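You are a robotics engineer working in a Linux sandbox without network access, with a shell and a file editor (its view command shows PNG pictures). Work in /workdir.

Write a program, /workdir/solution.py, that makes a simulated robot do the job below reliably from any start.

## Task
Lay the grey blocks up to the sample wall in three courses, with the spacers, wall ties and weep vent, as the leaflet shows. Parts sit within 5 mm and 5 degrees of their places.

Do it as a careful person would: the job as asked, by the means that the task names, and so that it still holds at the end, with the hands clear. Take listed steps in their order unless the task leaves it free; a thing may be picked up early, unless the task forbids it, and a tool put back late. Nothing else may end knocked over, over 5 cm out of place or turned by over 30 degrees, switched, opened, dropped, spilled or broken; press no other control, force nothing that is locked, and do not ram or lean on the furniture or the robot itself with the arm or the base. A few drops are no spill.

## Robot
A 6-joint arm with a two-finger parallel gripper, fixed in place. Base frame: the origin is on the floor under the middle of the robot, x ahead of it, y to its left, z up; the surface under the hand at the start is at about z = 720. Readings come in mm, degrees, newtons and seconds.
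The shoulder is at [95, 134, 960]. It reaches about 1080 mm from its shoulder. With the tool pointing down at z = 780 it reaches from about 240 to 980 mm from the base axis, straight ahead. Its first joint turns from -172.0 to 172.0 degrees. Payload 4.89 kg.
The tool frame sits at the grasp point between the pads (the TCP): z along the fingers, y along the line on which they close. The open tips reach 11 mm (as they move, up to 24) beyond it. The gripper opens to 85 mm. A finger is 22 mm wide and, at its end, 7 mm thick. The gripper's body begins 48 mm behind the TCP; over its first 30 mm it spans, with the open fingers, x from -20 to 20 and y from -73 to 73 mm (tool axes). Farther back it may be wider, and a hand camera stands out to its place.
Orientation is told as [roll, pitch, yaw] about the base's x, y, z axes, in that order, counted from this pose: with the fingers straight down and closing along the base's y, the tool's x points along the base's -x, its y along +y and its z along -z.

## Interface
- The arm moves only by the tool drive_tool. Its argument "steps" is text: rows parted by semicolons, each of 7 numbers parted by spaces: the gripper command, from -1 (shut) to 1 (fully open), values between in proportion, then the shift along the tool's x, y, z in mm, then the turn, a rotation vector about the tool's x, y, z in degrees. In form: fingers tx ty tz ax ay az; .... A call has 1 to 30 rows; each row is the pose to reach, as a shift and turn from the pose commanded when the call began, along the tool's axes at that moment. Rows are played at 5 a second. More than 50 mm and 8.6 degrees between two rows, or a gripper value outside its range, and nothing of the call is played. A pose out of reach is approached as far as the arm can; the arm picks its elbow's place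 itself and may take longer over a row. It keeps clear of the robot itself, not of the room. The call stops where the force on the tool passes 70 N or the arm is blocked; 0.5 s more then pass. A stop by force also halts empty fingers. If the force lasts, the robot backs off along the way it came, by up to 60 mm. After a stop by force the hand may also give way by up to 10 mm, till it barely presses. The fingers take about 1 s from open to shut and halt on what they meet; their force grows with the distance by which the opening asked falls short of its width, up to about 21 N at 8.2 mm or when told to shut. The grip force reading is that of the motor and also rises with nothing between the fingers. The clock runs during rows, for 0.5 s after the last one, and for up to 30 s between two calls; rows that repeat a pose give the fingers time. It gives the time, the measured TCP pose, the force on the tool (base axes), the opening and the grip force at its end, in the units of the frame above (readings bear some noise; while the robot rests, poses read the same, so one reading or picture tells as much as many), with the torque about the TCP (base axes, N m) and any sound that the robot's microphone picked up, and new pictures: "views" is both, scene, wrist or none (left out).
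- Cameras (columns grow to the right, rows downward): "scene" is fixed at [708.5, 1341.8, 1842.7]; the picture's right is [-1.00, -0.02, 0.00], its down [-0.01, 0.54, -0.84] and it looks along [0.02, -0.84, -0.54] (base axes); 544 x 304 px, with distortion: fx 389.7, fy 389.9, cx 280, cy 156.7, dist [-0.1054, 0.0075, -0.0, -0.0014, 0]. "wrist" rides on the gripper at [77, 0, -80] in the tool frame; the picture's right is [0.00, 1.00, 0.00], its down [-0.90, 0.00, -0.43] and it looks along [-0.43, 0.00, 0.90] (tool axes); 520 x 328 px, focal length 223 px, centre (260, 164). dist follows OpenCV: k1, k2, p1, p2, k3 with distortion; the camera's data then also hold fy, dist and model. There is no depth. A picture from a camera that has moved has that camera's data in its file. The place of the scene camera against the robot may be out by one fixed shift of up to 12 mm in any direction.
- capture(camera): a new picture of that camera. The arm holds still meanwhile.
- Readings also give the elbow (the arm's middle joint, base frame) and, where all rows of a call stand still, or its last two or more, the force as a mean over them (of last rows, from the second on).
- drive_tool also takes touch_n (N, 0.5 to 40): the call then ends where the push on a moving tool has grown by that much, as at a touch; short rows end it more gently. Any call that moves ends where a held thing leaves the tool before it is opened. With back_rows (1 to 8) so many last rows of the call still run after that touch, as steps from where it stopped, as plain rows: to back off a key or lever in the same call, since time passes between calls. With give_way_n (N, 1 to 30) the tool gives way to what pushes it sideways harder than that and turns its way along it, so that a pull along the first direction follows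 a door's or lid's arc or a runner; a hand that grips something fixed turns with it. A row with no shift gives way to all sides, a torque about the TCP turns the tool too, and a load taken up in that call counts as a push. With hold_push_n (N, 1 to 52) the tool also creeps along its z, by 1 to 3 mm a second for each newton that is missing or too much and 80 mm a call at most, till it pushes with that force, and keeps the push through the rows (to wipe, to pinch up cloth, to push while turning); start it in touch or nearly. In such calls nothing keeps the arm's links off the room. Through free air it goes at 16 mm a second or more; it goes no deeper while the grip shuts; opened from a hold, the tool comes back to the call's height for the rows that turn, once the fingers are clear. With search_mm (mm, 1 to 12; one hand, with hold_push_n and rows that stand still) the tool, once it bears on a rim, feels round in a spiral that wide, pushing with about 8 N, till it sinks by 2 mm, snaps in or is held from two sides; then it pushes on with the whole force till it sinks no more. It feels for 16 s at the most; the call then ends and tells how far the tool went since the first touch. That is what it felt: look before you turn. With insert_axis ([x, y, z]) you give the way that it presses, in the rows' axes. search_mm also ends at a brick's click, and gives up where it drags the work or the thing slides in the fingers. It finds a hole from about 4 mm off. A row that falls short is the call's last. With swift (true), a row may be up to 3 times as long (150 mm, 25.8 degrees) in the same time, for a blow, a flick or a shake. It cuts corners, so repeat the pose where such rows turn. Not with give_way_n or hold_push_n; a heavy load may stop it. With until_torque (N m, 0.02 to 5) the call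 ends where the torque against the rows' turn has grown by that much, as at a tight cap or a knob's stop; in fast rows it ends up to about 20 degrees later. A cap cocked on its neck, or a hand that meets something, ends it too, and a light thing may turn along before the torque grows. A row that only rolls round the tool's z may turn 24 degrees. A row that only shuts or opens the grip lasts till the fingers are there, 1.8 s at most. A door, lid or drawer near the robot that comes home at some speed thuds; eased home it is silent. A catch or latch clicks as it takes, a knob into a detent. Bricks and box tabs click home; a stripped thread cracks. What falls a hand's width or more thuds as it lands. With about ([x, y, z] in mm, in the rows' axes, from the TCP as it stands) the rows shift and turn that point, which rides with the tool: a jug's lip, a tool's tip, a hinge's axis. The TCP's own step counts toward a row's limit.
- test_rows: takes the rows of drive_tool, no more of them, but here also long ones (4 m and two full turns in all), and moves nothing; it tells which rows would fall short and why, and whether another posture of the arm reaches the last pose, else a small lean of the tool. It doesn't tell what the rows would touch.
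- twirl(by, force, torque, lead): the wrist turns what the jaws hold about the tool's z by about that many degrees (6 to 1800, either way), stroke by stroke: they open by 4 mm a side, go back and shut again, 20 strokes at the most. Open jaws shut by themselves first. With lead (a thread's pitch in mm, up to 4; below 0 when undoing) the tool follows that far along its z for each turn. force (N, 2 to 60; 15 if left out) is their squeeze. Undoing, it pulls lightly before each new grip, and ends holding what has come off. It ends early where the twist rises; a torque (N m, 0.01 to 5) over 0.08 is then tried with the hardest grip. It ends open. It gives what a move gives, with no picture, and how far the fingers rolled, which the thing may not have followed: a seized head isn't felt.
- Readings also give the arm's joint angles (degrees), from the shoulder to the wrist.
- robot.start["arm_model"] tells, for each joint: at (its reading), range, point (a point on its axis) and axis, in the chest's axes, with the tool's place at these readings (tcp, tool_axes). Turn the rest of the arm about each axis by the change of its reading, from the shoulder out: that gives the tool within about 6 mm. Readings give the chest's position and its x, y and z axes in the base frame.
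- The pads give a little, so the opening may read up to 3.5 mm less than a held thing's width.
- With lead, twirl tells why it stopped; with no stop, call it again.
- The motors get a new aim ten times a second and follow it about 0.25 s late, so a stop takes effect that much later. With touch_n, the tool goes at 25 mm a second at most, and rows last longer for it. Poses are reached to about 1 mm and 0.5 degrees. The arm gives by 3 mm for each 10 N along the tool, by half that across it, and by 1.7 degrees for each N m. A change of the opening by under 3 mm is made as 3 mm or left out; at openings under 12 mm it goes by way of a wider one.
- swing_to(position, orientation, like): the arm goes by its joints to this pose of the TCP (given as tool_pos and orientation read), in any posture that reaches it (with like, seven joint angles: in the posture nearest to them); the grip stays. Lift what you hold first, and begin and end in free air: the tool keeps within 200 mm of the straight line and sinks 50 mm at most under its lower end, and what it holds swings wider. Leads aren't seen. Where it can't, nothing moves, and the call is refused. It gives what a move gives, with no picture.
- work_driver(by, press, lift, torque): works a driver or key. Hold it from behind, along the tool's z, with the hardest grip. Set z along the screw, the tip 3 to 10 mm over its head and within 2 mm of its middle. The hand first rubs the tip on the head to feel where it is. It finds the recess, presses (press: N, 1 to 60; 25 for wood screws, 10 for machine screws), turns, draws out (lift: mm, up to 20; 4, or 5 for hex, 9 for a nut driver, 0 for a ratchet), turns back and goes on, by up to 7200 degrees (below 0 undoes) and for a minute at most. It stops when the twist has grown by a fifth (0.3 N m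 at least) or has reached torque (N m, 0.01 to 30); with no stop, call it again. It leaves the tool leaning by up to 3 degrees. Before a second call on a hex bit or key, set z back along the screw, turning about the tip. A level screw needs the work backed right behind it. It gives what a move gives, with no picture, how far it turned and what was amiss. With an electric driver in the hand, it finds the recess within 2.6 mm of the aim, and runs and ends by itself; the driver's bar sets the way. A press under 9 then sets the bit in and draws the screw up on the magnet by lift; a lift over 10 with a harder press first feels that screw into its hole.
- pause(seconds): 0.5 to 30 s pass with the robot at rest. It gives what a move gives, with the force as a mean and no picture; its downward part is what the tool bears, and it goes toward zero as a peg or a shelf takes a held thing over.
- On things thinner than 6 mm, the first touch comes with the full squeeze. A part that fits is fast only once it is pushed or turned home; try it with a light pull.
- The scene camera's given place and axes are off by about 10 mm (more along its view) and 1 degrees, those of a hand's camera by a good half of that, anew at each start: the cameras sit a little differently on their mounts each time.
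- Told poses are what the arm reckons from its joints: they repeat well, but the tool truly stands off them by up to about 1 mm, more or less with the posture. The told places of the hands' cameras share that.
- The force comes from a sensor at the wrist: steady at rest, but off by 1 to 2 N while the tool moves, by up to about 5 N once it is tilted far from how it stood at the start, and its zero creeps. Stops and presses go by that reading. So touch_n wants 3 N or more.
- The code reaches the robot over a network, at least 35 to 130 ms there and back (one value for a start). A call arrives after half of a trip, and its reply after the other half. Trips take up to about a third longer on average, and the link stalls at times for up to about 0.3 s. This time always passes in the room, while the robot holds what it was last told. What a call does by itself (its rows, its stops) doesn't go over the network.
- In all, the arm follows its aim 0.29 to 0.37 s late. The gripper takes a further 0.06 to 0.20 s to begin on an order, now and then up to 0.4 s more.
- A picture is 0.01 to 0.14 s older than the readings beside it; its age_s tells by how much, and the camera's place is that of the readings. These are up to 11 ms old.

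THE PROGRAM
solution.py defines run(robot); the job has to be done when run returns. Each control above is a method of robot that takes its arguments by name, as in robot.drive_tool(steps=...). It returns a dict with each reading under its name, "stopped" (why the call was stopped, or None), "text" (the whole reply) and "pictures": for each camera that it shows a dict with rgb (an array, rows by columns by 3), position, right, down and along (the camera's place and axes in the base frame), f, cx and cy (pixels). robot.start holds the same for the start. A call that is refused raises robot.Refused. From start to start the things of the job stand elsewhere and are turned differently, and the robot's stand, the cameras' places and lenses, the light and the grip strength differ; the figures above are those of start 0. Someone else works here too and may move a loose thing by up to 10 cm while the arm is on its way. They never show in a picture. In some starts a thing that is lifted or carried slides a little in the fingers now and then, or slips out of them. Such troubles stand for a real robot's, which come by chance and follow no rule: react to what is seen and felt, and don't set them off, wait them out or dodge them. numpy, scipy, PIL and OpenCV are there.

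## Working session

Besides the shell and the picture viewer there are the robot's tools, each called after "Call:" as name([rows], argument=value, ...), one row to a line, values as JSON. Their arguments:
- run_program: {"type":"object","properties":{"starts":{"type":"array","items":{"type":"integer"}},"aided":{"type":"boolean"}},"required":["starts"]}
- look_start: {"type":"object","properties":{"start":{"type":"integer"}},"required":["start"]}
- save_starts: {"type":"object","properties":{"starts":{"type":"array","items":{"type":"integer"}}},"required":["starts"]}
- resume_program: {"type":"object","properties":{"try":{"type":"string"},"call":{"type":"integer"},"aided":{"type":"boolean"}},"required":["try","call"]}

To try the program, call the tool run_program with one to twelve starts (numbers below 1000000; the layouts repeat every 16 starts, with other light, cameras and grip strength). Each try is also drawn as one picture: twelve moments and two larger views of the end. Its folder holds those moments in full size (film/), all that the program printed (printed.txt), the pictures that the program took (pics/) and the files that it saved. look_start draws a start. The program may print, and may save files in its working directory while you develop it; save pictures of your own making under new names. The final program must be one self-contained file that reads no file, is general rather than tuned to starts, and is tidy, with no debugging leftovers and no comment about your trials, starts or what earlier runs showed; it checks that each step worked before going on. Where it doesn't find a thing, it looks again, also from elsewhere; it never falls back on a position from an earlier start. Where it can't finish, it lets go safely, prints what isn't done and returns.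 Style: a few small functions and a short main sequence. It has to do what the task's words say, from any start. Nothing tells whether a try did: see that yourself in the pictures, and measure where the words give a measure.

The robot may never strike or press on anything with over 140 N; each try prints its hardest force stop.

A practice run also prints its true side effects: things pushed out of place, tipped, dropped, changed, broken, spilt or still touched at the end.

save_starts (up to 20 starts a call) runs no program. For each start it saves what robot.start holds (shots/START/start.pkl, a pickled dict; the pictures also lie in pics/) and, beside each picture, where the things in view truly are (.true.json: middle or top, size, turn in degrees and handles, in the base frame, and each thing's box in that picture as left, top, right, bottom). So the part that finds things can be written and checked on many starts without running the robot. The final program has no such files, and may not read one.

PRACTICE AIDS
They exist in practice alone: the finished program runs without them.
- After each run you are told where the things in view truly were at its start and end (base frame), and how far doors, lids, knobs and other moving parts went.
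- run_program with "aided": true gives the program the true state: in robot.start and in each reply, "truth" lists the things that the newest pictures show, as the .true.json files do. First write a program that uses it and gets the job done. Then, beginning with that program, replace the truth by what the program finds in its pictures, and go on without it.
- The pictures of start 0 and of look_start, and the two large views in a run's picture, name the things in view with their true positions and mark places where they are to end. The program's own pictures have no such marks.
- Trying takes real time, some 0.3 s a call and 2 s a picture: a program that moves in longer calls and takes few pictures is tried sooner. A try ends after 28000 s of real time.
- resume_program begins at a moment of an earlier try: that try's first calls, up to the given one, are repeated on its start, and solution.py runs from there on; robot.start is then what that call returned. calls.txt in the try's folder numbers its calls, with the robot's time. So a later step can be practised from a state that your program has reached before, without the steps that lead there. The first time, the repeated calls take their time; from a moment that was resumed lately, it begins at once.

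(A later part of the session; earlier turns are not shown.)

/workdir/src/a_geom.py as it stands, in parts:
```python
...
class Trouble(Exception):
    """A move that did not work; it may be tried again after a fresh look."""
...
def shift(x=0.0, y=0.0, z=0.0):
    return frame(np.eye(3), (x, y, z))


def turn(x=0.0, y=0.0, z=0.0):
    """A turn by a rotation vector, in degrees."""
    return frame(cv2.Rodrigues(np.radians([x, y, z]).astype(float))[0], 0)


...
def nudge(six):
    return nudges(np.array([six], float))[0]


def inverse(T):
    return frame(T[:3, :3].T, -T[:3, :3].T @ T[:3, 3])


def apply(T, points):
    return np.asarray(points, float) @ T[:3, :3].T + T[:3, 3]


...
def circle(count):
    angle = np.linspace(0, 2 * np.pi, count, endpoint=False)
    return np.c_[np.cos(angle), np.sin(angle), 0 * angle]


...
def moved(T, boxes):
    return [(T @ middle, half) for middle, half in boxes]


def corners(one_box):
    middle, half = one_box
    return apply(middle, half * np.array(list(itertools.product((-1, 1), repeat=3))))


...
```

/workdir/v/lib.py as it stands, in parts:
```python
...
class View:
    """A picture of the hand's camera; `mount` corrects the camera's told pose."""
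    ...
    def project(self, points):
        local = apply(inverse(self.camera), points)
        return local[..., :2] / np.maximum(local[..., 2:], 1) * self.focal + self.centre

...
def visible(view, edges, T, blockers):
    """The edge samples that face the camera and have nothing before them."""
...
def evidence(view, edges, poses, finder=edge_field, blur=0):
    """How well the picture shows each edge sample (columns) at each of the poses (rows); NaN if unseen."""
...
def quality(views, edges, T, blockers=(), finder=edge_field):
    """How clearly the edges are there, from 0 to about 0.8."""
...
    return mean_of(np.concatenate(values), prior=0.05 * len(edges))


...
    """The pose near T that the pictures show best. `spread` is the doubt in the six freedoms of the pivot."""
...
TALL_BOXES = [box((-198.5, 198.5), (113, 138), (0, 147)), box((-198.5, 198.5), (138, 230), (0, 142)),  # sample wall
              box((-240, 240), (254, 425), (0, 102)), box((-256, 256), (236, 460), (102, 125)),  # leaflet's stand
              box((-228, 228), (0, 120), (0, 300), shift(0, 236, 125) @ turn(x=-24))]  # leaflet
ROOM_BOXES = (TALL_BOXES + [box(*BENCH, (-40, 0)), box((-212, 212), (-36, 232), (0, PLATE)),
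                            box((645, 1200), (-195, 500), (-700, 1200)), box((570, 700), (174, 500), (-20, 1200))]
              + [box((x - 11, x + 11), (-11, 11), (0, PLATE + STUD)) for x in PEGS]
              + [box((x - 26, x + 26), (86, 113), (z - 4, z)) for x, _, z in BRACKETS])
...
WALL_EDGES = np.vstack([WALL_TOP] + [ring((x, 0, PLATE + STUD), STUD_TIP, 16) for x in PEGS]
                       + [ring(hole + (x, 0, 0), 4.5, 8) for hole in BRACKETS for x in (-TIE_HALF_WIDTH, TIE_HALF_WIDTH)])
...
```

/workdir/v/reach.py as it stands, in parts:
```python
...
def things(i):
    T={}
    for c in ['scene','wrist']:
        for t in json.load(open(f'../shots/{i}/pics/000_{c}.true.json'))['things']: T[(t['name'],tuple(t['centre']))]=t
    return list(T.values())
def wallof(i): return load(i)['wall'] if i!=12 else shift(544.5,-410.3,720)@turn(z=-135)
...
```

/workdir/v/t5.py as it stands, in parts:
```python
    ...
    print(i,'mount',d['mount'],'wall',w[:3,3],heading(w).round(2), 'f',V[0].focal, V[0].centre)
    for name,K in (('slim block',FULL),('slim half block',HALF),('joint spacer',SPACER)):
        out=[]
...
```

```bash
cd /workdir; cat src/c_view.py src/d_things.py
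```

```text
# ---------------------------------------------------------------- pictures

class View:
    """A picture of the hand's camera; `mount` corrects the camera's told pose."""

    def __init__(self, picture, tool, opening, mount):
        self.shot, self.tool, self.fields = (picture, tool, opening), tool, {}
        self.told = frame(np.c_[picture["right"], picture["down"], picture["along"]], picture["position"])
        self.camera = self.told @ nudge(mount)
        self.eye = self.camera[:3, 3]
        self.focal, self.centre = picture["f"], np.array([picture["cx"], picture["cy"]]) - 0.5
        fingers = np.zeros(picture["rgb"].shape[:2], np.uint8)
        for finger in moved(tool, finger_boxes(opening)):
            cv2.fillConvexPoly(fingers, cv2.convexHull(self.project(corners(finger)).astype(np.int32)), 1)
        self.rgb = picture["rgb"].astype(np.float32)
        self.rgb[fingers > 0] = np.nan

    def project(self, points):
        local = apply(inverse(self.camera), points)
        return local[..., :2] / np.maximum(local[..., 2:], 1) * self.focal + self.centre

    def colours(self, points):
        return sample(self.rgb, self.project(points))

    def field(self, finder, blur):
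        if (finder, blur) not in self.fields:
            self.fields[finder, blur] = smoothed(self.field(finder, 0), blur) if blur else finder(self.rgb)
        return self.fields[finder, blur]

    def rectified(self, grid, blockers):
        """The picture on a grid of points; NaN where they are hidden or seen too flat."""
        coarse = grid[::4, ::4]
        hidden = hidden_by(blockers, coarse.reshape(-1, 3), self.eye).reshape(coarse.shape[:2])
        hidden |= unit(self.eye - coarse)[..., 2] < 0.5
        colours = self.colours(grid)
        colours[cv2.resize(hidden.astype(np.float32), grid.shape[1::-1]) > 0.2] = np.nan
        return colours


def sample(image, pixels):
    """The image's values at an array of (column, row) places; NaN outside."""
    flat = pixels.reshape(-1, 2).astype(np.float32)
    rows = np.resize(flat, (len(flat) // 1024 + 1, 1024, 2))
    values = cv2.remap(image, rows, None, cv2.INTER_LINEAR, borderValue=(np.nan,) * 4)
    return values.reshape(-1, *image.shape[2:])[:len(flat)].reshape(*pixels.shape[:-1], *image.shape[2:])


def smoothed(image, blur):
    """A blurred image that keeps its NaN to themselves."""
    known = cv2.GaussianBlur(np.isfinite(image).astype(np.float32), (0, 0), blur)
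    return cv2.GaussianBlur(np.nan_to_num(image), (0, 0), blur) / np.maximum(known, 1e-3) + 0 * image


def mean_of(values, axis=0, prior=1e-6):
    """The mean of what is not NaN; `prior` counts as that many more zeros."""
    return np.nansum(values, axis) / (np.isfinite(values).sum(axis) + prior)


def peaks(score, size, least):
    """Indices of the local maxima, best first."""
    found = np.argwhere((score == maximum_filter(score, size)) & (score > least))
    return sorted(map(tuple, found), key=lambda index: -score[index])


def edge_field(rgb):
    """Edges as vectors with twice the angle of their normal; a clear edge has length 1 in any light."""
    rgb = smoothed(rgb, 0.7)
    dx, dy = cv2.Sobel(rgb, -1, 1, 0) / 8, cv2.Sobel(rgb, -1, 0, 1) / 8
    size = np.sqrt((dx * dx + dy * dy).sum(2)) + 1e-3
    scale = size * (cv2.dilate(np.nan_to_num(size), np.ones((5, 5))) + 1 + 0.015 * rgb.mean(2))
    return np.dstack([(dx * dx - dy * dy).sum(2) / scale, 2 * (dx * dy).sum(2) / scale])


def wire_field(rgb):
    """Thin lines that are brighter and bluer than both their sides, in the same form."""
    shine = smoothed(np.log(rgb[..., 2] + 15), 0.8)
    dx, dy, dxx, dyy, dxy = (cv2.Sobel(shine, -1, a, b) / 4 for a, b in ((1, 0), (0, 1), (2, 0), (0, 2), (1, 1)))
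    field = np.dstack([dyy - dxx, -2 * dxy])
    size = np.linalg.norm(field, axis=2) + 1e-6
    ridge = np.maximum(np.minimum(size, -dxx - dyy) - 0.5 * np.hypot(dx, dy), 0)
    return field * (ridge / (ridge + 0.04) / size)[..., None]


def doubled(tangents):
    """What the edge field shows where an edge runs along these tangents."""
    x, y = tangents[..., 0], tangents[..., 1]
    return np.stack([y * y - x * x, -2 * x * y], -1)


def level_grid(T, x, y, z, step):
    """A grid of points on a level plane of the frame T."""
    xs, ys = np.meshgrid(np.arange(x[0], x[1], step), np.arange(y[0], y[1], step))
    return apply(T, np.stack([xs, ys, np.full(xs.shape, z)], -1))


# ---------------------------------------------------------------- finding shapes by their edges
# An edge sample is a row of: point, tangent, the normals of the two faces that meet there, and how far
# the edge is seen beside the point (the two sides of a wire).

def segment(a, b, face_a=UP, face_b=UP, spacing=6.0, beside=0.0):
    a, b = np.array(a, float), np.array(b, float)
    count = max(1, round(np.linalg.norm(b - a) / spacing))
    points = a + np.outer((np.arange(count) + 0.5) / count, b - a)
    return np.hstack([points, np.tile(np.r_[unit(b - a), face_a, face_b, beside], (count, 1))])


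def wire(a, b, sides=(0.0,), spacing=6.0):
    return np.vstack([segment(a, b, 0 * UP, 0 * UP, spacing, beside) for beside in sides])


def ring(middle, radius, count=24, face=UP, outer=False):
    out, face = circle(count), np.tile(face, (count, 1))
    return np.c_[middle + radius * out, np.cross(UP, out), face, out if outer else face, np.zeros(count)]


def rectangle(x, y, z, spacing=6.0):
    points = [(x[0], y[0], z), (x[1], y[0], z), (x[1], y[1], z), (x[0], y[1], z)]
    return np.vstack([segment(a, b, spacing=spacing) for a, b in zip(points, points[1:] + points[:1])])


def outline(one_box, spacing=6.0):
    """All twelve edges of a box."""
    middle, half = one_box
    return np.vstack([segment(*apply(middle, half * (i * b + j * c + [-a, a])), middle[:3, :3] @ b * i,
                              middle[:3, :3] @ c * j, spacing)
                      for a, b, c in (np.roll(np.eye(3), k, 0) for k in range(3)) for i in (-1, 1) for j in (-1, 1)])


def visible(view, edges, T, blockers):
    """The edge samples that face the camera and have nothing before them."""
    points = apply(T, edges[:, :3])
    to_eye = unit(view.eye - points) @ T[:3, :3]
    facing = np.maximum((to_eye * edges[:, 6:9]).sum(1), (to_eye * edges[:, 9:12]).sum(1)) > 0.1
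    facing |= ~edges[:, 6:9].any(1)
    facing &= abs((to_eye * edges[:, 3:6]).sum(1)) < 0.95
    return edges[facing & ~hidden_by(blockers, points, view.eye)]


def evidence(view, edges, poses, finder=edge_field, blur=0):
    """How well the picture shows each edge sample (columns) at each of the poses (rows); NaN if unseen."""
    local = (inverse(view.camera) @ poses).astype(np.float32)
    edges, rotations = edges.astype(np.float32), local[:, :3, :3].transpose(0, 2, 1)
    points, tangents = edges[:, :3] @ rotations + local[:, None, :3, 3], edges[:, 3:6] @ rotations
    depth = np.maximum(points[..., 2:], 1)
    rays = points[..., :2] / depth
    along = unit(tangents[..., :2] - rays * tangents[..., 2:])
    rays += along[..., ::-1] * np.float32([1, -1]) * edges[:, 12:] / depth
    return (sample(view.field(finder, blur), rays * view.focal + view.centre) * doubled(along)).sum(-1)


def quality(views, edges, T, blockers=(), finder=edge_field):
    """How clearly the edges are there, from 0 to about 0.8."""
    values = [evidence(view, visible(view, edges, T, blockers), T[None], finder)[0] for view in views]
    return mean_of(np.concatenate(values), prior=0.05 * len(edges))


def refine(views, edges, T, spread, blockers=(), pivot=np.eye(4), blurs=(3, 1.5, 0), finder=edge_field):
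    """The pose near T that the pictures show best. `spread` is the doubt in the six freedoms of the pivot."""
    seen = [(view, visible(view, edges, T, blockers)) for view in views]
    random = np.random.default_rng(0)
    mean, scatter = np.zeros(6), np.diag(np.array(spread, float))
    freedoms = np.count_nonzero(spread)
    for blur in np.repeat(blurs, 2 + freedoms // 2):
        steps = mean + random.standard_normal((30 * freedoms, len(scatter))) @ scatter
        poses = T @ pivot @ nudges(steps) @ inverse(pivot)
        score = sum(np.nan_to_num(evidence(view, some, poses, finder, blur), nan=0.1).sum(1) for view, some in seen)
        best = steps[np.argsort(-score)[:5 * freedoms]]
        scatter = np.linalg.qr(np.vstack([(best - mean) * np.sqrt(0.9 / len(best)), 0.3 * scatter]), "r")
        mean = best.mean(0)
    return T @ pivot @ nudge(mean) @ inverse(pivot)


def correlate(field, edges, step, yaws):
    """For each place of a level edge field: how well a flat outline fits there, and at which heading."""
    field = np.nan_to_num(field) @ np.complex64([1, -1j])
    reach = int(np.linalg.norm(edges[:, :2], axis=1).max() / step) + 2
    scores = []
    for yaw in yaws:
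        kernel, T = np.zeros((2 * reach + 1,) * 2, np.complex64), turn(z=yaw)
        columns, rows = np.rint(reach - apply(T, edges[:, :3])[:, :2] / step).astype(int).T
        np.add.at(kernel, (rows, columns), doubled(apply(T, edges[:, 3:6])) @ [1, 1j] / len(edges))
        scores.append(fftconvolve(field, kernel, "same").real)
    return np.max(scores, 0), np.array(yaws)[np.argmax(scores, 0)]


def spot(views, edges, area, yaws, count, blockers=(), step=2.5, finder=edge_field):
    """Likely poses, in an area (frame, x range, y range), of a thing with this flat outline on its top."""
    T, x, y = area
    grid = level_grid(T, x, y, np.median(edges[:, 2]), step)
    field = mean_of([finder(view.rectified(grid, blockers)) for view in views], prior=0.3)
    score, yaw = correlate(smoothed(field.astype(np.float32), 1), edges, step, yaws)
    return [T @ shift(x[0] + step * column, y[0] + step * row) @ turn(z=yaw[row, column])
            for row, column in peaks(score, 15, 0.05)[:count]]


# ---------------------------------------------------------------- the things of the job

Grip = namedtuple("Grip", "pose width cost")


class Kind:
    """A sort of part. `turns` leave it the same, `entry` is how deep it goes into its place,
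    and `drop` how far it may be let sink there."""

    def __init__(self, name, boxes, edges, grips, turns, entry, drop=0):
        self.name, self.boxes, self.edges, self.grips = name, boxes, edges, grips
        self.turns, self.entry, self.drop = turns, entry, drop
        self.points = np.vstack([np.vstack([corners(one), outline(one, 25)[:, :3]]) for one in boxes])


class Part:
    def __init__(self, kind, pose):
        self.kind, self.pose = kind, pose

    @property
    def boxes(self):
        return moved(self.pose, self.kind.boxes)

    @property
    def points(self):
        return apply(self.pose, self.kind.points)


def grip(anchor, width, depth, pitch=0, cost=0.0):
    """The fingers close along the anchor's y, with their tips that far beyond it."""
    return Grip(anchor @ turn(y=pitch) @ frame(DOWNWARD, 0) @ shift(z=depth - tip_reach(width)),
                width, cost + abs(pitch) / 5)


def about_z(step):
    return [turn(z=yaw) for yaw in range(0, 360, step)]


def block_kind(name, holes):
    x, y = (np.ptp(holes) + PITCH - JOINT) / 2, BLOCK_WIDTH / 2
    edges = [rectangle((-x, x), (-y, y), BLOCK_HEIGHT)] + [ring((hole, 0, BLOCK_HEIGHT), HOLE_RADIUS) for hole in holes]
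    grips = [grip(shift(z=42) @ half, BLOCK_WIDTH, 20, pitch) for half in about_z(180) for pitch in (0, -10, 10, -20, 20)]
    return Kind(name, [box((-x, x), (-y, y), (0, BLOCK_HEIGHT))], np.vstack(edges), grips, about_z(180), STUD, 0)


def spacer_kind():
    top = 2 * STUD + JOINT
    edges = [ring((0, 0, STUD), FLANGE, 36, -UP, True), ring((0, 0, top - STUD), FLANGE, 36, UP, True),
             ring((0, 0, 0), STUD_TIP, 16, -UP), ring((0, 0, top), STUD_TIP, 16)]
    boxes = [box((-23, 23), (-12, 12), (STUD, top - STUD), turn(z=yaw)) for yaw in (0, 60, 120)]
    grips = [grip(shift(z=top / 2) @ yaw, 2 * FLANGE, 7 - abs(pitch) / 15, pitch)
             for yaw in about_z(20) for pitch in (0, -22, 22, -44, 44)]
    return Kind("spacer", boxes + [box((-11, 11), (-11, 11), (0, top))], np.vstack(edges), grips, about_z(45), STUD, 8)


def tie_wires():
    """The tie lies along x, with its knees at the origin and its hooks down."""
    x, y, z = -TIE_LENGTH, TIE_HALF_WIDTH, -TIE_HOOK
    bends = [(0, y, z), (0, y, 0), (x, y, 0), (x, -y, 0), (0, -y, 0), (0, -y, z)]
    return list(zip(bends, bends[1:]))


def tie_kind():
    boxes = [box(*zip(np.minimum(a, b) - WIRE, np.maximum(a, b) + WIRE)) for a, b in tie_wires()]
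    edges = np.vstack([wire(a, b, (-WIRE, WIRE), 4) for a, b in tie_wires()])
    grips = [grip(shift(-back) @ turn(z=yaw), 2 * (TIE_HALF_WIDTH + WIRE), depth, pitch,
                  abs(back - 44) / 10 + (11 - depth) / 2 + yaw / 60)
             for back in (44, 52, 36, 26) for yaw in (0, 180) for depth in (11, 7) for pitch in (0, -15, 15, -30, 30)]
    return Kind("tie", boxes, edges, grips, about_z(360), TIE_HOOK + WIRE, 0)


def vent_kind():
    """The vent stands along x, its grille towards -x."""
    x, y, z = VENT_SIZE
    body = box((-x / 2, x / 2), (-y / 2, y / 2), (0, z))
    grips = [grip(shift(z=z) @ half, y, 12) for half in about_z(180)]
    return Kind("vent", [body], outline(body, 3), grips, about_z(360), BLOCK_HEIGHT, 10)


FULL, HALF = block_kind("block", (-PITCH / 2, PITCH / 2)), block_kind("half block", (0,))
SPACER, TIE, VENT = spacer_kind(), tie_kind(), vent_kind()


def leaflet_steps():
    """The parts and their places in the wall's frame, in the leaflet's order."""
    def blocks(course, *places):
        return [(kind, shift(x, 0, PLATE + course * COURSE)) for kind, x in places]

    def spacers(course):
        return [(SPACER, shift(x, 0, PLATE + course * COURSE + BLOCK_HEIGHT - STUD)) for x in PEGS]

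    def ties(brackets):
        return [(TIE, shift(*hole + WIRE * UP) @ turn(z=90)) for hole in brackets]
    pair = (FULL, -PITCH), (FULL, PITCH)
    return (blocks(0, *pair) + [(VENT, shift(0, 6, PLATE) @ turn(z=90))] + spacers(0) + ties(BRACKETS[:2])
            + blocks(1, (FULL, 0), (HALF, PEGS[0]), (HALF, PEGS[3])) + spacers(1) + ties(BRACKETS[2:])
            + blocks(2, *pair))


BENCH = (-553, 553), (-225, 422)
TALL_BOXES = [box((-198.5, 198.5), (113, 138), (0, 147)), box((-198.5, 198.5), (138, 230), (0, 142)),  # sample wall
              box((-240, 240), (254, 425), (0, 102)), box((-256, 256), (236, 460), (102, 125)),  # leaflet's stand
              box((-228, 228), (0, 120), (0, 300), shift(0, 236, 125) @ turn(x=-24))]  # leaflet
ROOM_BOXES = (TALL_BOXES + [box(*BENCH, (-40, 0)), box((-212, 212), (-36, 232), (0, PLATE)),
                            box((645, 1200), (-195, 500), (-700, 1200)), box((570, 700), (174, 500), (-20, 1200))]
              + [box((x - 11, x + 11), (-11, 11), (0, PLATE + STUD)) for x in PEGS]
              + [box((x - 26, x + 26), (86, 113), (z - 4, z)) for x, _, z in BRACKETS])
WALL_TOP = np.vstack([ring(hole, BRICK_HOLE_RADIUS) for hole in BRICK_HOLES]
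                     + [rectangle((-198.5, 198.5), (113, 138), 147, 12)])
WALL_EDGES = np.vstack([WALL_TOP] + [ring((x, 0, PLATE + STUD), STUD_TIP, 16) for x in PEGS]
                       + [ring(hole + (x, 0, 0), 4.5, 8) for hole in BRACKETS for x in (-TIE_HALF_WIDTH, TIE_HALF_WIDTH)])
RAILS = [((-100, 100), (39.5, 63.5)), ((-100, 100), (-60.5, -44))]
RACK_BOXES = ([box(x, y, (0, 32.5)) for x, y in RAILS]
              + [box((-154, 100), (-65, 68), (0, 4)), box((-145, -122), (-28, 28), (0, 16))])
RACK_EDGES = np.vstack([rectangle(x, y, 32.5) for x, y in RAILS]
                       + [ring((x + side, 51.4, 32.5), 4.5, 8) for x in (-69.8, 0, 69.8) for side in (-16, 16)])
VENT_IN_RACK = shift(-133.6, 1, 4.5) @ turn(z=90)
```

```bash
cd /workdir; cat src/e_find.py; cat v/t6.py; cat src/dev_survey.py; cat v/data.py v/draw.py v/show.py; cat v/t4.py
```

```text
# ---------------------------------------------------------------- finding the things in pictures

LEVEL = (3, 3, 0, 0, 0, 3)
CLEAR, LIKELY = 0.5, 0.35


def best_fits(views, edges, guesses, spread, blockers=()):
    """(quality, pose) for each guess, best first."""
    poses = [refine(views, edges, T, spread, blockers) for T in guesses]
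    return sorted(((quality(views, edges, T, blockers), T) for T in poses), key=lambda fit: -fit[0])


def overlaps(part, others, depth=5.0):
    core = np.array([middle[:3, 3] for middle, _ in part.boxes])
    return any(distance_to(other.boxes, np.vstack([part.points, core])).min() < -depth for other in others)


def spot_wall(view):
    """(quality, rough pose) of the sample wall in one picture."""
    area = shift(*view.eye[:2], BENCH_Z), (-700, 700), (-700, 700)
    guesses = spot([view], WALL_TOP, area, range(0, 360, 3), 6, step=4)
    return max(best_fits([view], WALL_TOP, guesses, (5, 5, 8, 0, 0, 2)), key=lambda fit: fit[0], default=(0, None))


def find_blocks(views, area, blockers, known):
    found = []
    for kind in (FULL, HALF):
        guesses = spot(views, kind.edges, area, range(0, 180, 4), 12, blockers)
        for grade, T in best_fits(views, kind.edges, guesses, LEVEL, blockers):
            if grade > CLEAR and not overlaps(Part(kind, T), known + found):
                found.append(Part(kind, T))
    return found


def redness(rgb):
    return np.clip((np.log((rgb[..., 0] + 10) / (rgb[..., 1] + 10)) - 0.4) / 0.3, 0, 1)


def find_spacers(views, area, blockers, known, floor=0.0):
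    """Upright ones, and those that lie on the rim of their flange."""
    middle, found = shift(z=STUD + JOINT / 2), []
    grid = level_grid(*area, floor + 20, 4)
    red = smoothed(mean_of([redness(view.rectified(grid, blockers)) for view in views], prior=0.3), 2.5)
    for index in peaks(red, 9, 0.45):
        place = shift(*grid[index] - 20 * UP)
        fits = best_fits(views, SPACER.edges, [place], (3, 3, 0, 0, 0, 0), blockers)
        if fits[0][0] < CLEAR - 0.1:
            lying = [place @ yaw @ shift(z=height) @ turn(y=lean) @ inverse(middle)
                     for lean, height in ((44, 20.5), (90, FLANGE)) for yaw in about_z(45)]
            fits += best_fits(views, SPACER.edges, [place] + lying, (3, 3, 3, 10, 10, 0), blockers)
        grade, T = max(fits, key=lambda fit: fit[0])
        if grade > LIKELY - 0.1 and not overlaps(Part(SPACER, T), known + found):
            found.append(Part(SPACER, T))
    return found


TIE_MIDDLE = shift(-TIE_LENGTH / 2)
TIE_LEG = wire((-TIE_LENGTH / 2, 0, 0), (TIE_LENGTH / 2, 0, 0))
TIE_LINES = np.vstack([wire(a, b, spacing=spacing) for (a, b), spacing in zip(tie_wires(), (8, 5, 2, 5, 8))])


def tie_grade(views, T, blockers):
    return (quality(views, TIE_LINES, T, blockers, wire_field) + quality(views, TIE.edges, T, blockers)) / 2


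def tie_on_leg(views, leg, blockers, floor):
    """(quality, pose) of the tie that has one of its legs there, with its loop towards the leg's -x."""
    poses = np.array([leg @ turn(x=roll) @ shift(TIE_LENGTH / 2 + along, side * TIE_HALF_WIDTH)
                      for along in (-12, -6, 0, 6, 12) for roll in range(0, 360, 10) for side in (-1, 1)])
    score = mean_of(np.hstack([evidence(view, TIE_LINES, poses, wire_field, 1.5) for view in views]), 1)
    lowest = (poses[:, 2, :3] @ TIE_LINES[:, :3].T + poses[:, 2, 3:]).min(1)
    score += 0.01 * poses[:, 2, 2] - 0.003 * np.maximum(floor - lowest, 0)
    T = refine(views, TIE_LINES, poses[score.argmax()], (4, 2, 3, 6, 3, 2), blockers, TIE_MIDDLE, (1.5, 0), wire_field)
    return tie_grade(views, T, blockers), T


def find_ties(views, area, blockers, known, wanted, heights=(10, 22, 34)):
    floor, found = area[0][2, 3], []
    legs = [T @ shift(z=z) for z in heights
            for T in spot(views, TIE_LEG + z * np.eye(13)[2], area, range(0, 180, 5), 20, blockers, finder=wire_field)]
    for leg in sorted(legs, key=lambda T: -quality(views, TIE_LEG, T, blockers, wire_field))[:40]:
        if len(found) >= wanted:
            break
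        if any(distance_to(part.boxes, apply(leg, TIE_LEG[:, :3])).mean() < 10 for part in known + found):
            continue
        leg = refine(views, TIE_LEG, leg, (8, 3, 8, 0, 10, 3), blockers, blurs=(1.5, 0), finder=wire_field)
        grade, T = max((tie_on_leg(views, leg @ half, blockers, floor) for half in about_z(180)), key=lambda fit: fit[0])
        tie = Part(TIE, T)
        DEBUG.append((round(grade, 2), T))  #dev
        if grade > 0.42 and tie.points[:, 2].min() > floor - 12 \
                and all(distance_to(part.boxes, tie.points).mean() > 10 for part in known + found):
            found.append(tie)
    return found


def calibrate(views, wall):
    """The wall's pose and the correction of the camera's mount, from views of it from several sides."""
    sightings = []
    for view in views:
        blockers = moved(wall, ROOM_BOXES)
        guesses = spot([view], WALL_TOP, (wall, (-300, 300), (-100, 300)), (-2, 0, 2), 1)
        for T in guesses:
            T = refine([view], WALL_EDGES, T, (3, 3, 8, 0.5, 0.5, 1), moved(T, TALL_BOXES), WALL_MIDDLE, (3, 1.5, 0, 0))
            edges = visible(view, WALL_EDGES, T, moved(T, TALL_BOXES))
            edges = edges[evidence(view, edges, T[None])[0] > 0.4]
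            if quality([view], WALL_EDGES, T, moved(T, TALL_BOXES)) > LIKELY:
                sightings.append((view, edges[:, :3], view.project(apply(T, edges[:, :3]))))
    return sightings
DEBUG=[]  #dev
from draw import *
import lib
WALL_MIDDLE=shift(0,120,100)
def sighting(view, wall):
    blockers=moved(wall,TALL_BOXES)
    T=refine([view],WALL_EDGES,wall,(8,8,8,0,0,1),blockers,WALL_MIDDLE,(6,3,1.5))
    T=refine([view],WALL_EDGES,T,(1.5,1.5,2,0.5,0.5,0.5),moved(T,TALL_BOXES),WALL_MIDDLE,(1.5,0,0))
    edges=visible(view,WALL_EDGES,T,moved(T,TALL_BOXES))
    points=edges[evidence(view,edges,T[None])[0]>0.4,:3]
    return quality([view],WALL_EDGES,T,moved(T,TALL_BOXES)),points,view.project(apply(T,points))
def calibrate(views,wall):
    x=np.zeros(10)
    def placed(x): return wall@shift(*x[6:9])@turn(z=x[9])
    for _ in range(2):
        views=[View(*v.shot,x[:6]) for v in views]
        seen=[(v,*sighting(v,placed(x))) for v in views]
        print('    ',[round(float(s[1]),2) for s in seen],end='')
        seen=[s for s in seen if s[1]>0.4]
        def misfit(x):
            return np.concatenate([(v.project(apply(v.camera@inverse(v.told@nudge(x[:6]))@placed(x),p))-px).ravel() for v,_,p,px in seen]+[x[:3]/10,x[3:6]])
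        r=least_squares(misfit,x,loss='soft_l1',f_scale=0.4); x=r.x
        print(x[:6],np.median(abs(r.fun)).round(2))
    return placed(x),x[:6]
for i in map(int,sys.argv[1:]):
    d=load(i); t=time.time()
    V=[View(*v.shot,np.zeros(6)) for v in d['views']]
    for k in range(len(V)-17):
        q,w=spot_wall(V[k]); print(i,'spot',k,round(q,2),(inverse(d['wall'])@w)[:3,3].round(),round(heading(inverse(d['wall'])@w)),round(time.time()-t,1))
    w2,m=calibrate(V[-17:-10],w if q>0.4 else d['wall']@shift(8,-8,5))
    print('   diff mount',m-d['mount'],'wall',(inverse(d['wall'])@w2)[:3,3],round(heading(w2),2),round(time.time()-t,1))

import pickle
def run(robot):
    arm=Arm(robot); mount=np.zeros(6); log=[]
    def snap():
        r=robot.capture(camera='wrist'); p=r['pictures']['wrist']
        log.append((p,arm.tool,arm.opening,r.get('truth')))
        return View(p,arm.tool,arm.opening,mount)
    v0=View(robot.start['pictures']['wrist'],arm.tool,arm.opening,mount)
    log.append((robot.start['pictures']['wrist'],arm.tool,arm.opening,robot.start.get('truth')))
    cam=inverse(arm.tool)@v0.told
    def go(T):
        p=arm.path(arm.tool,T); s=arm.play(p+p[-1:])
        if s: print('stopped',s)
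    home=arm.tool
    views=[]
    for yaw in (0,-45,45):
        T=shift(*home[:2,3],1230)@turn(z=np.degrees(np.arctan2(home[1,3],home[0,3]))+yaw)@turn(y=-12)@frame(DOWNWARD,0)
        go(T); views.append(snap())
        wall=spot_wall(views)
        print(yaw, None if wall is None else (wall[:3,3].round(),heading(wall)))
        if wall is not None: break
    if wall is None: return
    def look(target,hd,lean,dist):
        for dh,dl in sorted(itertools.product(range(-60,61,15),range(-20,31,10)),key=lambda a:abs(a[0])/15+abs(a[1])/10):
            C=wall@shift(*target)@turn(z=hd+dh)@turn(y=-(lean+dl))@frame([[0,1,0],[1,0,0],[0,0,-1]],0)@shift(z=-dist)
            T=C@inverse(cam)
            if arm.link_balls(T) is not None and apply(inverse(wall),T[:3,3])[2]>190: break
        else: print('no view',target); return
        go(T)
        return snap()
    for a in [((0,110,100),90,10,330),((-40,100,100),20,25,260),((40,100,100),160,25,260),((0,90,100),90,40,300),((0,40,100),230,0,240),((0,60,100),-40,0,240),((0,100,100),90,5,220)]:
        views.append(look(*a))
    views=[v for v in views if v]
    try:
        wall,err=calibrate(views,wall,mount); print('cal',mount.round(2),wall[:3,3].round(1),heading(wall),err)
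    except Trouble as e: print(e)
    for a in [((-250,-60,0),90,10,400),((-380,20,0),130,25,420),((-330,200,0),110,30,430),((-330,100,0),170,25,400),((60,-90,0),90,0,380),
              ((320,-50,0),90,5,380),((380,60,0),0,15,380),((350,110,0),170,5,380),((370,230,0),80,15,380),((340,260,0),150,10,400)]:
        look(*a)
    pickle.dump(dict(log=log,wall=wall,mount=mount,start={k:v for k,v in robot.start.items() if k!='pictures'}),open('survey.pkl','wb'))
from lib import *
import pickle,json,glob,time,sys,os
np.set_printoptions(suppress=True,precision=2,linewidth=170)
def load(i):
    p=sorted(glob.glob(f'/workdir/runs/*_start{i}/survey.pkl'))
    if not p: return None
    d=pickle.load(open(p[-1],'rb')); m=d['mount']
    d['views']=[View(a,b,c,m) for a,b,c,_ in d['log']]
    d['truth']={}
    for *_,t in d['log']:
        for x in t or []: d['truth'][(x['name'],tuple(x['centre']))]=x
    return d
def u8(a): return np.clip(np.nan_to_num(a),0,255).astype(np.uint8)[...,::-1].copy()
from reach import *
def overlay(v,items,s=1.5,label='',rot=True):
    im=cv2.resize(v.shot[0]['rgb'][...,::-1].copy(),None,fx=s,fy=s,interpolation=cv2.INTER_CUBIC)
    for E,T,col in items:
        E=visible(v,E,T,[]); P=apply(T,E[:,:3]); p=v.project(P); a=unit(v.project(P+E[:,3:6]@T[:3,:3].T)-p)
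        z=apply(inverse(v.camera),P)[:,2:]; p=p+a[:,::-1]*[1,-1]*E[:,12:]*v.focal/z
        for q in (p+0.5)*s-0.5:
            if abs(q).max()<5000: cv2.circle(im,tuple(np.rint(q*8).astype(int)),5,col,-1,cv2.LINE_AA,3)
    if rot: im=im[::-1,::-1].copy()
    cv2.putText(im,label,(5,15),0,0.5,(0,255,255),1); return im
def tiles(ims,cols,out='a.png'):
    ims=list(ims)
    while len(ims)%cols: ims.append(np.zeros_like(ims[0]))
    cv2.imwrite(out,np.vstack([np.hstack(ims[r:r+cols]) for r in range(0,len(ims),cols)]))
import sys,cv2,numpy as np
def tile(paths,out,cols=2,scale=1.5,rot=False):
    ims=[cv2.imread(p) for p in paths]
    if rot: ims=[i[::-1,::-1].copy() for i in ims]
    ims=[cv2.resize(i,None,fx=scale,fy=scale,interpolation=cv2.INTER_CUBIC) for i in ims]
    for i,p in zip(ims,paths): cv2.putText(i,p.split('/')[-1][:12],(5,15),0,0.5,(0,255,255),1)
    H=max(i.shape[0] for i in ims); W=max(i.shape[1] for i in ims)
    ims=[cv2.copyMakeBorder(i,0,H-i.shape[0],0,W-i.shape[1],0) for i in ims]
    while len(ims)%cols: ims.append(np.zeros_like(ims[0]))
    cv2.imwrite(out,np.vstack([np.hstack(ims[r:r+cols]) for r in range(0,len(ims),cols)]))
if __name__=='__main__':
    tile(sys.argv[4:],'/workdir/v/a.png',int(sys.argv[1]),float(sys.argv[2]),sys.argv[3]=='r')
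from draw import *
ims=[]
for i in map(int,sys.argv[1:]):
    d=load(i); w=d['wall']; V=d['views'][-10:]; bl=moved(w,TALL_BOXES); tr=list(d['truth'].values()); area=(w,(-590,590),(-260,440))
    t=time.time()
    rk=best_fits(V,RACK_EDGES,spot(V,RACK_EDGES,area,range(0,360,4),3,bl),LEVEL,bl); R=inverse(w)@rk[0][1]
    vt=best_fits(V,VENT.edges,[rk[0][1]@VENT_IN_RACK],(2,2,2,0,0,2),bl+moved(rk[0][1],RACK_BOXES))[0]
    print(i,'rack',[round(r[0],2) for r in rk],R[:2,3],round(heading(R),1),'vent',round(vt[0],2),(inverse(w)@vt[1])[:3,3],f'{time.time()-t:.1f}')
    B=find_blocks(V,area,bl,[]); bl2=bl+[b for p in B for b in p.boxes]; t1=time.time()-t
    S=find_spacers(V,area,bl2,B); t2=time.time()-t
    print('  blocks',len(B),'spacers',len(S),[round(quality(V,SPACER.edges,p.pose,bl2),2) for p in S],[round(tilt(p.pose)) for p in S])
    DEBUG.clear(); T=find_ties(V,area,bl2,B+S,3); print('  ties',len(T),f'{t1:.1f} {t2:.1f} {time.time()-t:.1f}',[tuple(map(float,x[:3])) for x in DEBUG][:14])
    for p in T:
        L=inverse(w)@p.pose; print('      ',L[:3,3].round(),Rotation.from_matrix(L[:3,:3]).as_euler('xyz',degrees=True).round(),'low',round(p.points[:,2].min()-w[2,3],1))
    ims.append(overlay(V[-3],[(RACK_EDGES,rk[0][1],(255,255,0)),(VENT.edges,vt[1],(0,255,255))]+[(p.kind.edges,p.pose,(0,255,0)) for p in B+S]+[(TIE_LINES,p.pose,(255,0,255)) for p in T],1.2,str(i)))
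tiles(ims,3)
```

```bash
cd /workdir; ls runs runs/00* | head -80; ls start0/pics; cat src/dev_phys.py; cat v/reach.py | head -40
```

```text
runs:
002_start0
003_start0
004_start1
005_start1
005_start2
005_start3
005_start6
006_start0
006_start10
006_start11
006_start12
006_start13
006_start14
006_start15
006_start4
006_start5
006_start7
006_start8
006_start9
007_start0
008_start0

runs/002_start0:
calls.txt
film
film.png
pics
printed.txt
solution.py

runs/003_start0:
calls.txt
film
film.png
pics
printed.txt
solution.py

runs/004_start1:
calls.txt
film
film.png
pics
printed.txt
solution.py

runs/005_start1:
calls.txt
film
film.png
pics
printed.txt
solution.py
survey.pkl

runs/005_start2:
calls.txt
film
film.png
pics
printed.txt
solution.py
survey.pkl

runs/005_start3:
calls.txt
film
film.png
pics
printed.txt
solution.py
survey.pkl

runs/005_start6:
calls.txt
film
film.png
pics
printed.txt
000_scene.json
000_scene.png
000_wrist.json
000_wrist.png


def run(robot):
    np.set_printoptions(suppress=True,precision=1,linewidth=170)
    arm=Arm(robot)
    wall=shift(650.1,-232.3,720)@turn(z=-135)
    D=frame(DOWNWARD,0)
    def go(T,**o):
        p=arm.path(arm.tool,T); s=arm.play(p+p[-1:],**o)
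        if s: print('  stopped',s[:70])
        return s
    def where(name,near):
        r=robot.capture(camera='wrist')
        c=[t for t in r['truth'] if t['name']==name]
        t=min(c,key=lambda t:np.linalg.norm(np.array(t['centre'])-near))
        print('   truth',apply(inverse(wall),t['centre']),t['yaw']+135,t['tilt']); return t
    def show(s): r=arm.reply; print(s,apply(inverse(wall),arm.tool[:3,3]),'F',np.array(r['ft_force'])@wall[:3,:3],'T',r['torque'],'open',r['opening'],r['grip_force'],'t',r['time_s'])
    arm.set_fingers(0)
    for v,z in ((-100,130),(60,130),(60,300),(215,130)):
        T=wall@shift(480,v,z)@turn(y=-60)@D
        print(arm.link_balls(T) is None)
        go(wall@shift(440,v,300)@turn(y=-60)@D); go(T); robot.capture(camera='wrist')
        go(wall@shift(700,v,z)@turn(y=-60)@D,touch_n=4); show(f'cabinet {v} {z}'); robot.capture(camera='wrist')
        print('   tip u', apply(inverse(wall)@arm.tool,[[-11,0,24.5],[11,0,24.5]]))
        go(T)
    go(wall@shift(300,0,300)@D); arm.set_fingers(85)
    go(wall@shift(-200,0,300)@turn(z=180)@D)
    c=np.array([1089,-139,748.])
    B=shift(*c[:2],720)@turn(z=45)
    for sg in (1,-1):
        G=B@shift(-70,0,43)@turn(x=sg*30)@turn(y=0)@turn(z=180)@D
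        if arm.link_balls(G) is not None: break
    print(sg)
    go(wall@shift(-310,100,280)@frame((inverse(wall)@G)[:3,:3],0))
    go(G@shift(z=-110)); where('slim block',c); go(G); show('at'); where('slim block',c)
    arm.set_fingers(0); show('shut'); where('slim block',c)
    grip=inverse(B)@G
    p=apply(B,[-70,0,0]); q=apply(B,[45,0,0]); poses=[]
    for k in range(4):
        p=p-wall[:3,1]*15; q=p+115*unit(q-p)
        B2=shift(*p)@turn(z=np.degrees(np.arctan2(*(q-p)[1::-1])))@shift(70)
        poses.append(B2@grip)
    print(arm.play(poses+poses[-1:])); show('dragged'); print('   expect',apply(inverse(wall),B2[:3,3]),heading(B2)-45+0); where('slim block',c)
    arm.set_fingers(85); where('slim block',c)
    go(arm.tool@shift(z=-110)); where('slim block',c)
from data import *
class R: pass
R.start=pickle.load(open('../shots/0/start.pkl','rb')); arm=Arm(R)
def things(i):
    T={}
    for c in ['scene','wrist']:
        for t in json.load(open(f'../shots/{i}/pics/000_{c}.true.json'))['things']: T[(t['name'],tuple(t['centre']))]=t
    return list(T.values())
def wallof(i): return load(i)['wall'] if i!=12 else shift(544.5,-410.3,720)@turn(z=-135)
from lib_old import wall_boxes
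FIX=wall_boxes()+[box((-253,253),(232,480),(0,135)),box((-215,215),(0,10),(0,330),shift(0,250,128)@turn(x=-24)),box((-553,553),(-225,422),(-30,0))]
if __name__=='__main__':
  for i in range(16):
    w=wallof(i); fix=moved(w,FIX)
    for t in things(i):
        if t['name']!='slim block': continue
        B=shift(*t['centre'][:2],720)@turn(z=t['yaw']); r=np.hypot(t['centre'][0]-60,t['centre'][1])
        if r<900: continue
        if (B[:3,0]@(B[:3,3]-arm.shoulder))<0: B=B@turn(z=180)
        res={}
        for roll in (0,10,20,30,45):
          ok=[]
          for x,p,sg in itertools.product((0,-20,-40,-60,-80),range(0,81,10),(1,-1)):
            for flip in (0,180):
                T=B@shift(x,0,42)@turn(x=sg*roll)@turn(y=-p)@turn(z=flip)@frame(DOWNWARD,0)
                L=arm.link_balls(T)
                if L is None: continue
                H=hand_balls(75); P=np.vstack([np.c_[apply(T,H[:,:3]),H[:,3]],L])
                ok.append((x,p,flip,round((distance_to(fix,P[:,:3])-P[:,3]).min())))
          good=[o for o in ok if o[3]>3]
          if good: res[roll]=(min(good,key=lambda o:(abs(o[0]),o[1])),min(good,key=lambda o:(o[1],abs(o[0])))); break
        ang=np.degrees(np.arccos(B[:2,0]@unit((B[:3,3]-arm.shoulder)[:2])))*np.sign(np.cross(B[:3,3]-arm.shoulder,B[:3,0])[2])
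        print(i,apply(inverse(w),B[:3,3])[:2].round(),round(r),round(ang),res)
```

View /workdir/start0/pics/000_scene.png

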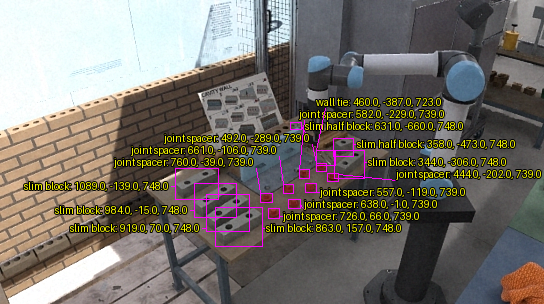

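View /workdir/start0/pics/000_wrist.png

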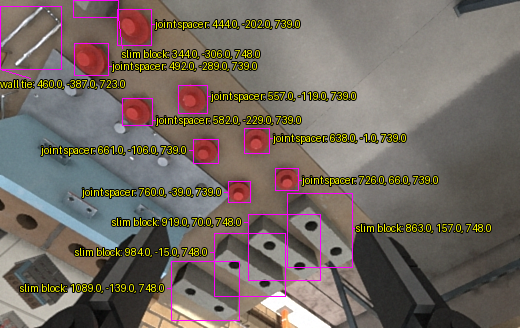

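```bash
cd /workdir; python3 - <<'E'
s=open('src/e_find.py').read()
i=s.index('def calibrate(')
s=s[:i]+'''WALL_MIDDLE = shift(0, 120, 100)


def sighting(view, wall):
    """(quality, points of the sample wall, their pixels) in one picture."""
    T = refine([view], WALL_EDGES, wall, (8, 8, 8, 0, 0, 1), moved(wall, TALL_BOXES), WALL_MIDDLE, (6, 3, 1.5))
    T = refine([view], WALL_EDGES, T, (1.5, 1.5, 2, 0.5, 0.5, 0.5), moved(T, TALL_BOXES), WALL_MIDDLE, (1.5, 0, 0))
    edges = visible(view, WALL_EDGES, T, moved(T, TALL_BOXES))
    points = edges[evidence(view, edges, T[None])[0] > 0.4, :3]
    return quality([view], WALL_EDGES, T, moved(T, TALL_BOXES)), points, view.project(apply(T, points))


def calibrate(views, wall):
    """The wall's pose and the correction of the camera's mount, from views of the wall from several sides."""
    def placed(x):
        return wall @ shift(*x[6:9]) @ turn(z=x[9])

    def misfit(x):
        errors = [view.project(apply(view.camera @ inverse(view.told @ nudge(x[:6])) @ placed(x), points)) - pixels
                  for view, _, points, pixels in seen]
        return np.r_[np.vstack(errors).ravel(), x[:3] / 10, x[3:6]]
    x = np.zeros(10)
    for _ in range(2):
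        seen = [(view, *sighting(view, placed(x))) for view in (View(*old.shot, x[:6]) for old in views)]
        seen = [entry for entry in seen if entry[1] > 0.4]
        if len(seen) < 4:
            raise Trouble("the sample wall is not seen clearly")
        x = least_squares(misfit, x, loss="soft_l1", f_scale=0.4).x
    return placed(x), x[:6]
DEBUG=[]  #dev
'''
open('src/e_find.py','w').write(s)
E
cd src; cat a_geom.py b_arm.py c_view.py d_things.py e_find.py > ../v/lib.py; cd ../v
sed -i 's/\[tuple(map(float,x\[:3\])) for x in DEBUG\]/[float(x[0]) for x in DEBUG]/' t4.py
cat > map.py <<'E'
from reach import *
ims=[]
for i in range(16):
    w=wallof(i); im=np.full((400,640,3),255,np.uint8); s=0.5
    def P(p): return (int(320+p[0]*s),int(260-p[1]*s))
    for b in ROOM_BOXES:
        c=corners(b); cv2.polylines(im,[cv2.convexHull(np.array([P(p) for p in c]))],True,(170,170,170))
    for t in things(i):
        T=inverse(w)@shift(*t['centre'])@turn(z=t['yaw']); h=np.array(t['size'])/2
        col={'slim block':(0,0,0),'slim half block':(90,90,0),'joint spacer':(0,0,255),'wall tie':(255,0,0)}.get(t['name'],(0,160,0))
        if t['name']=='joint spacer': cv2.circle(im,P(T[:3,3]),12,col)
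        else: cv2.polylines(im,[cv2.convexHull(np.array([P(p) for p in corners((T,h))]))],True,col)
    sh=apply(inverse(w),arm.shoulder); cv2.circle(im,P(sh),int(926*s),(0,150,255))
    cv2.putText(im,f'{i} sh {sh[:2].round()}',(5,15),0,0.5,(0,0,0)); ims.append(im)
cv2.imwrite('a.png',np.vstack([np.hstack(ims[r:r+3]) if len(ims[r:r+3])==3 else np.hstack([ims[r]]*3) for r in range(0,16,3)]))
print(set(t['name'] for i in range(16) for t in things(i)))
E
python3 map.py; time python3 t4.py 0 1 2 3 4 5 10 14 2>&1 | cut -c1-220; python3 map.py
```

```text
{'slim half block', 'slim block', 'joint spacer', 'wall tie'}
0 rack [np.float64(0.73), np.float64(0.52), np.float64(0.18)] [424.48  99.78] -0.1 vent 0.51 [289.16  99.95   3.61] 1.6
  blocks 7 spacers 8 [np.float64(0.65), np.float64(0.63), np.float64(0.65), np.float64(0.63), np.float64(0.7), np.float64(0.67), np.float64(0.7), np.float64(0.62)] [0, 0, 0, 0, 0, 0, 0, 0]
  ties 3 4.3 4.7 8.8 [0.57, 0.26, 0.28, 0.28, 0.49, 0.57, 0.28, 0.36, 0.29, 0.27, 0.57]
       [394. 301.  31.] [  0. -15. 151.] low -1.3
       [246.  97.  32.] [  1. -16. -81.] low -0.7
       [248.  22.  31.] [  0. -15.  84.] low -1.8
1 rack [np.float64(0.6), np.float64(0.4), np.float64(0.4)] [425.17 100.12] 0.1 vent 0.59 [289.74  99.72   3.02] 1.4
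  blocks 7 spacers 8 [np.float64(0.66), np.float64(0.67), np.float64(0.68), np.float64(0.61), np.float64(0.71), np.float64(0.69), np.float64(0.69), np.float64(0.61)] [0, 0, 0, 0, 0, 0, 0, 0]
  ties 3 4.4 4.9 7.4 [0.58, 0.31, 0.55, 0.52]
       [453.  94.  35.] [ -0.   0. -27.] low 2.1
       [495. 150.  34.] [-1. -1. 90.] low 0.7
       [346. 330.  33.] [  0. -16. 153.] low 0.8
2 rack [np.float64(0.64), np.float64(0.45), np.float64(0.18)] [424.85  99.92] 0.0 vent 0.55 [289.32  99.73   3.1 ] 1.5
  blocks 7 spacers 8 [np.float64(0.64), np.float64(0.66), np.float64(0.65), np.float64(0.63), np.float64(0.68), np.float64(0.68), np.float64(0.64), np.float64(0.58)] [0, 0, 0, 0, 0, 0, 0, 0]
  ties 3 4.4 4.7 7.4 [0.48, 0.5, 0.23, 0.19, 0.53]
       [349. 196.  33.] [  8. -15. 173.] low -1.7
       [254.  56.  32.] [-0. -3. 24.] low -0.7
       [492. 138.  45.] [  10.  -23. -111.] low -2.6
3 rack [np.float64(0.54), np.float64(0.34), np.float64(0.29)] [425.07 100.78] 0.2 vent 0.52 [290.04 100.07   4.42] 1.6
  blocks 7 spacers 8 [np.float64(0.66), np.float64(0.64), np.float64(0.64), np.float64(0.68), np.float64(0.6), np.float64(0.66), np.float64(0.65), np.float64(0.68)] [0, 0, 0, 0, 0, 0, 0, 0]
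  ties 3 4.5 4.9 7.1 [0.54, 0.62, 0.58]
       [494. 151.  39.] [-1. -2. 90.] low 6.1
       [425. 151.  34.] [-1.  1. 90.] low 1.4
       [277. 289.  29.] [  1. -14. 179.] low -3.7
4 rack [np.float64(0.42), np.float64(0.2), np.float64(0.2)] [424.9 100.4] -0.0 vent 0.5 [290.06 100.24   4.87] 1.5
  blocks 7 spacers 8 [np.float64(0.61), np.float64(0.66), np.float64(0.65), np.float64(0.68), np.float64(0.6), np.float64(0.68), np.float64(0.67), np.float64(0.68)] [0, 0, 0, 0, 0, 0, 0, 0]
  ties 3 4.3 4.7 7.8 [0.58, 0.32, 0.64, 0.27, 0.29, 0.52]
       [425. 152.  34.] [ 0.  1. 90.] low 1.4
       [355. 152.  37.] [-1. -0. 90.] low 3.3
       [526. 217.  28.] [-0.  5. 61.] low -4.5
5 rack [np.float64(0.39), np.float64(0.2), np.float64(0.2)] [424.79 100.25] -0.1 vent 0.48 [290.24  99.59   3.31] 1.7
  blocks 7 spacers 8 [np.float64(0.61), np.float64(0.67), np.float64(0.64), np.float64(0.62), np.float64(0.66), np.float64(0.62), np.float64(0.63), np.float64(0.6)] [0, 0, 0, 0, 0, 0, 0, 0]
  ties 3 4.6 5.2 7.5 [0.58, 0.6, 0.55]
       [426. 151.  33.] [-3.  2. 90.] low -1.1
       [356. 151.  35.] [-1.  0. 90.] low 1.8
       [498. 101.  36.] [ -1.  -0. -89.] low 2.6
10 rack [np.float64(0.61), np.float64(0.43), np.float64(0.15)] [424.82 100.6 ] -0.0 vent 0.47 [290.03  99.94   4.17] 1.6
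  blocks 7 spacers 8 [np.float64(0.68), np.float64(0.64), np.float64(0.68), np.float64(0.68), np.float64(0.66), np.float64(0.67), np.float64(0.65), np.float64(0.67)] [0, 0, 0, 0, 0, 0, 0, 0]
  ties 3 4.4 4.9 8.3 [0.62, 0.45, 0.33, 0.25, 0.27, 0.26, 0.27, 0.27, 0.52]
       [425. 151.  38.] [ 1. -1. 90.] low 4.8
       [552. 223.  20.] [90. -0. 81.] low 1.1
       [237.  49.  31.] [ -1. -10. -13.] low -1.7
14 rack [np.float64(0.55), np.float64(0.37), np.float64(0.18)] [425.21 100.45] 0.1 vent 0.52 [289.49 100.77   2.92] 1.3
  blocks 7 spacers 8 [np.float64(0.66), np.float64(0.7), np.float64(0.72), np.float64(0.61), np.float64(0.72), np.float64(0.7), np.float64(0.67), np.float64(0.67)] [0, 0, 0, 0, 0, 0, 0, 0]
  ties 3 4.1 4.5 7.1 [0.57, 0.63, 0.63, 0.49]
       [496. 151.  34.] [-2.  0. 90.] low 0.1
       [383. 200.  32.] [ 0.  2. 78.] low -0.7
       [234.  12.  31.] [ -0. -10.  31.] low -1.5
{'slim half block', 'wall tie', 'joint spacer', 'slim block'}
real	1m2.108s
user	1m1.356s
sys	0m1.226s
```

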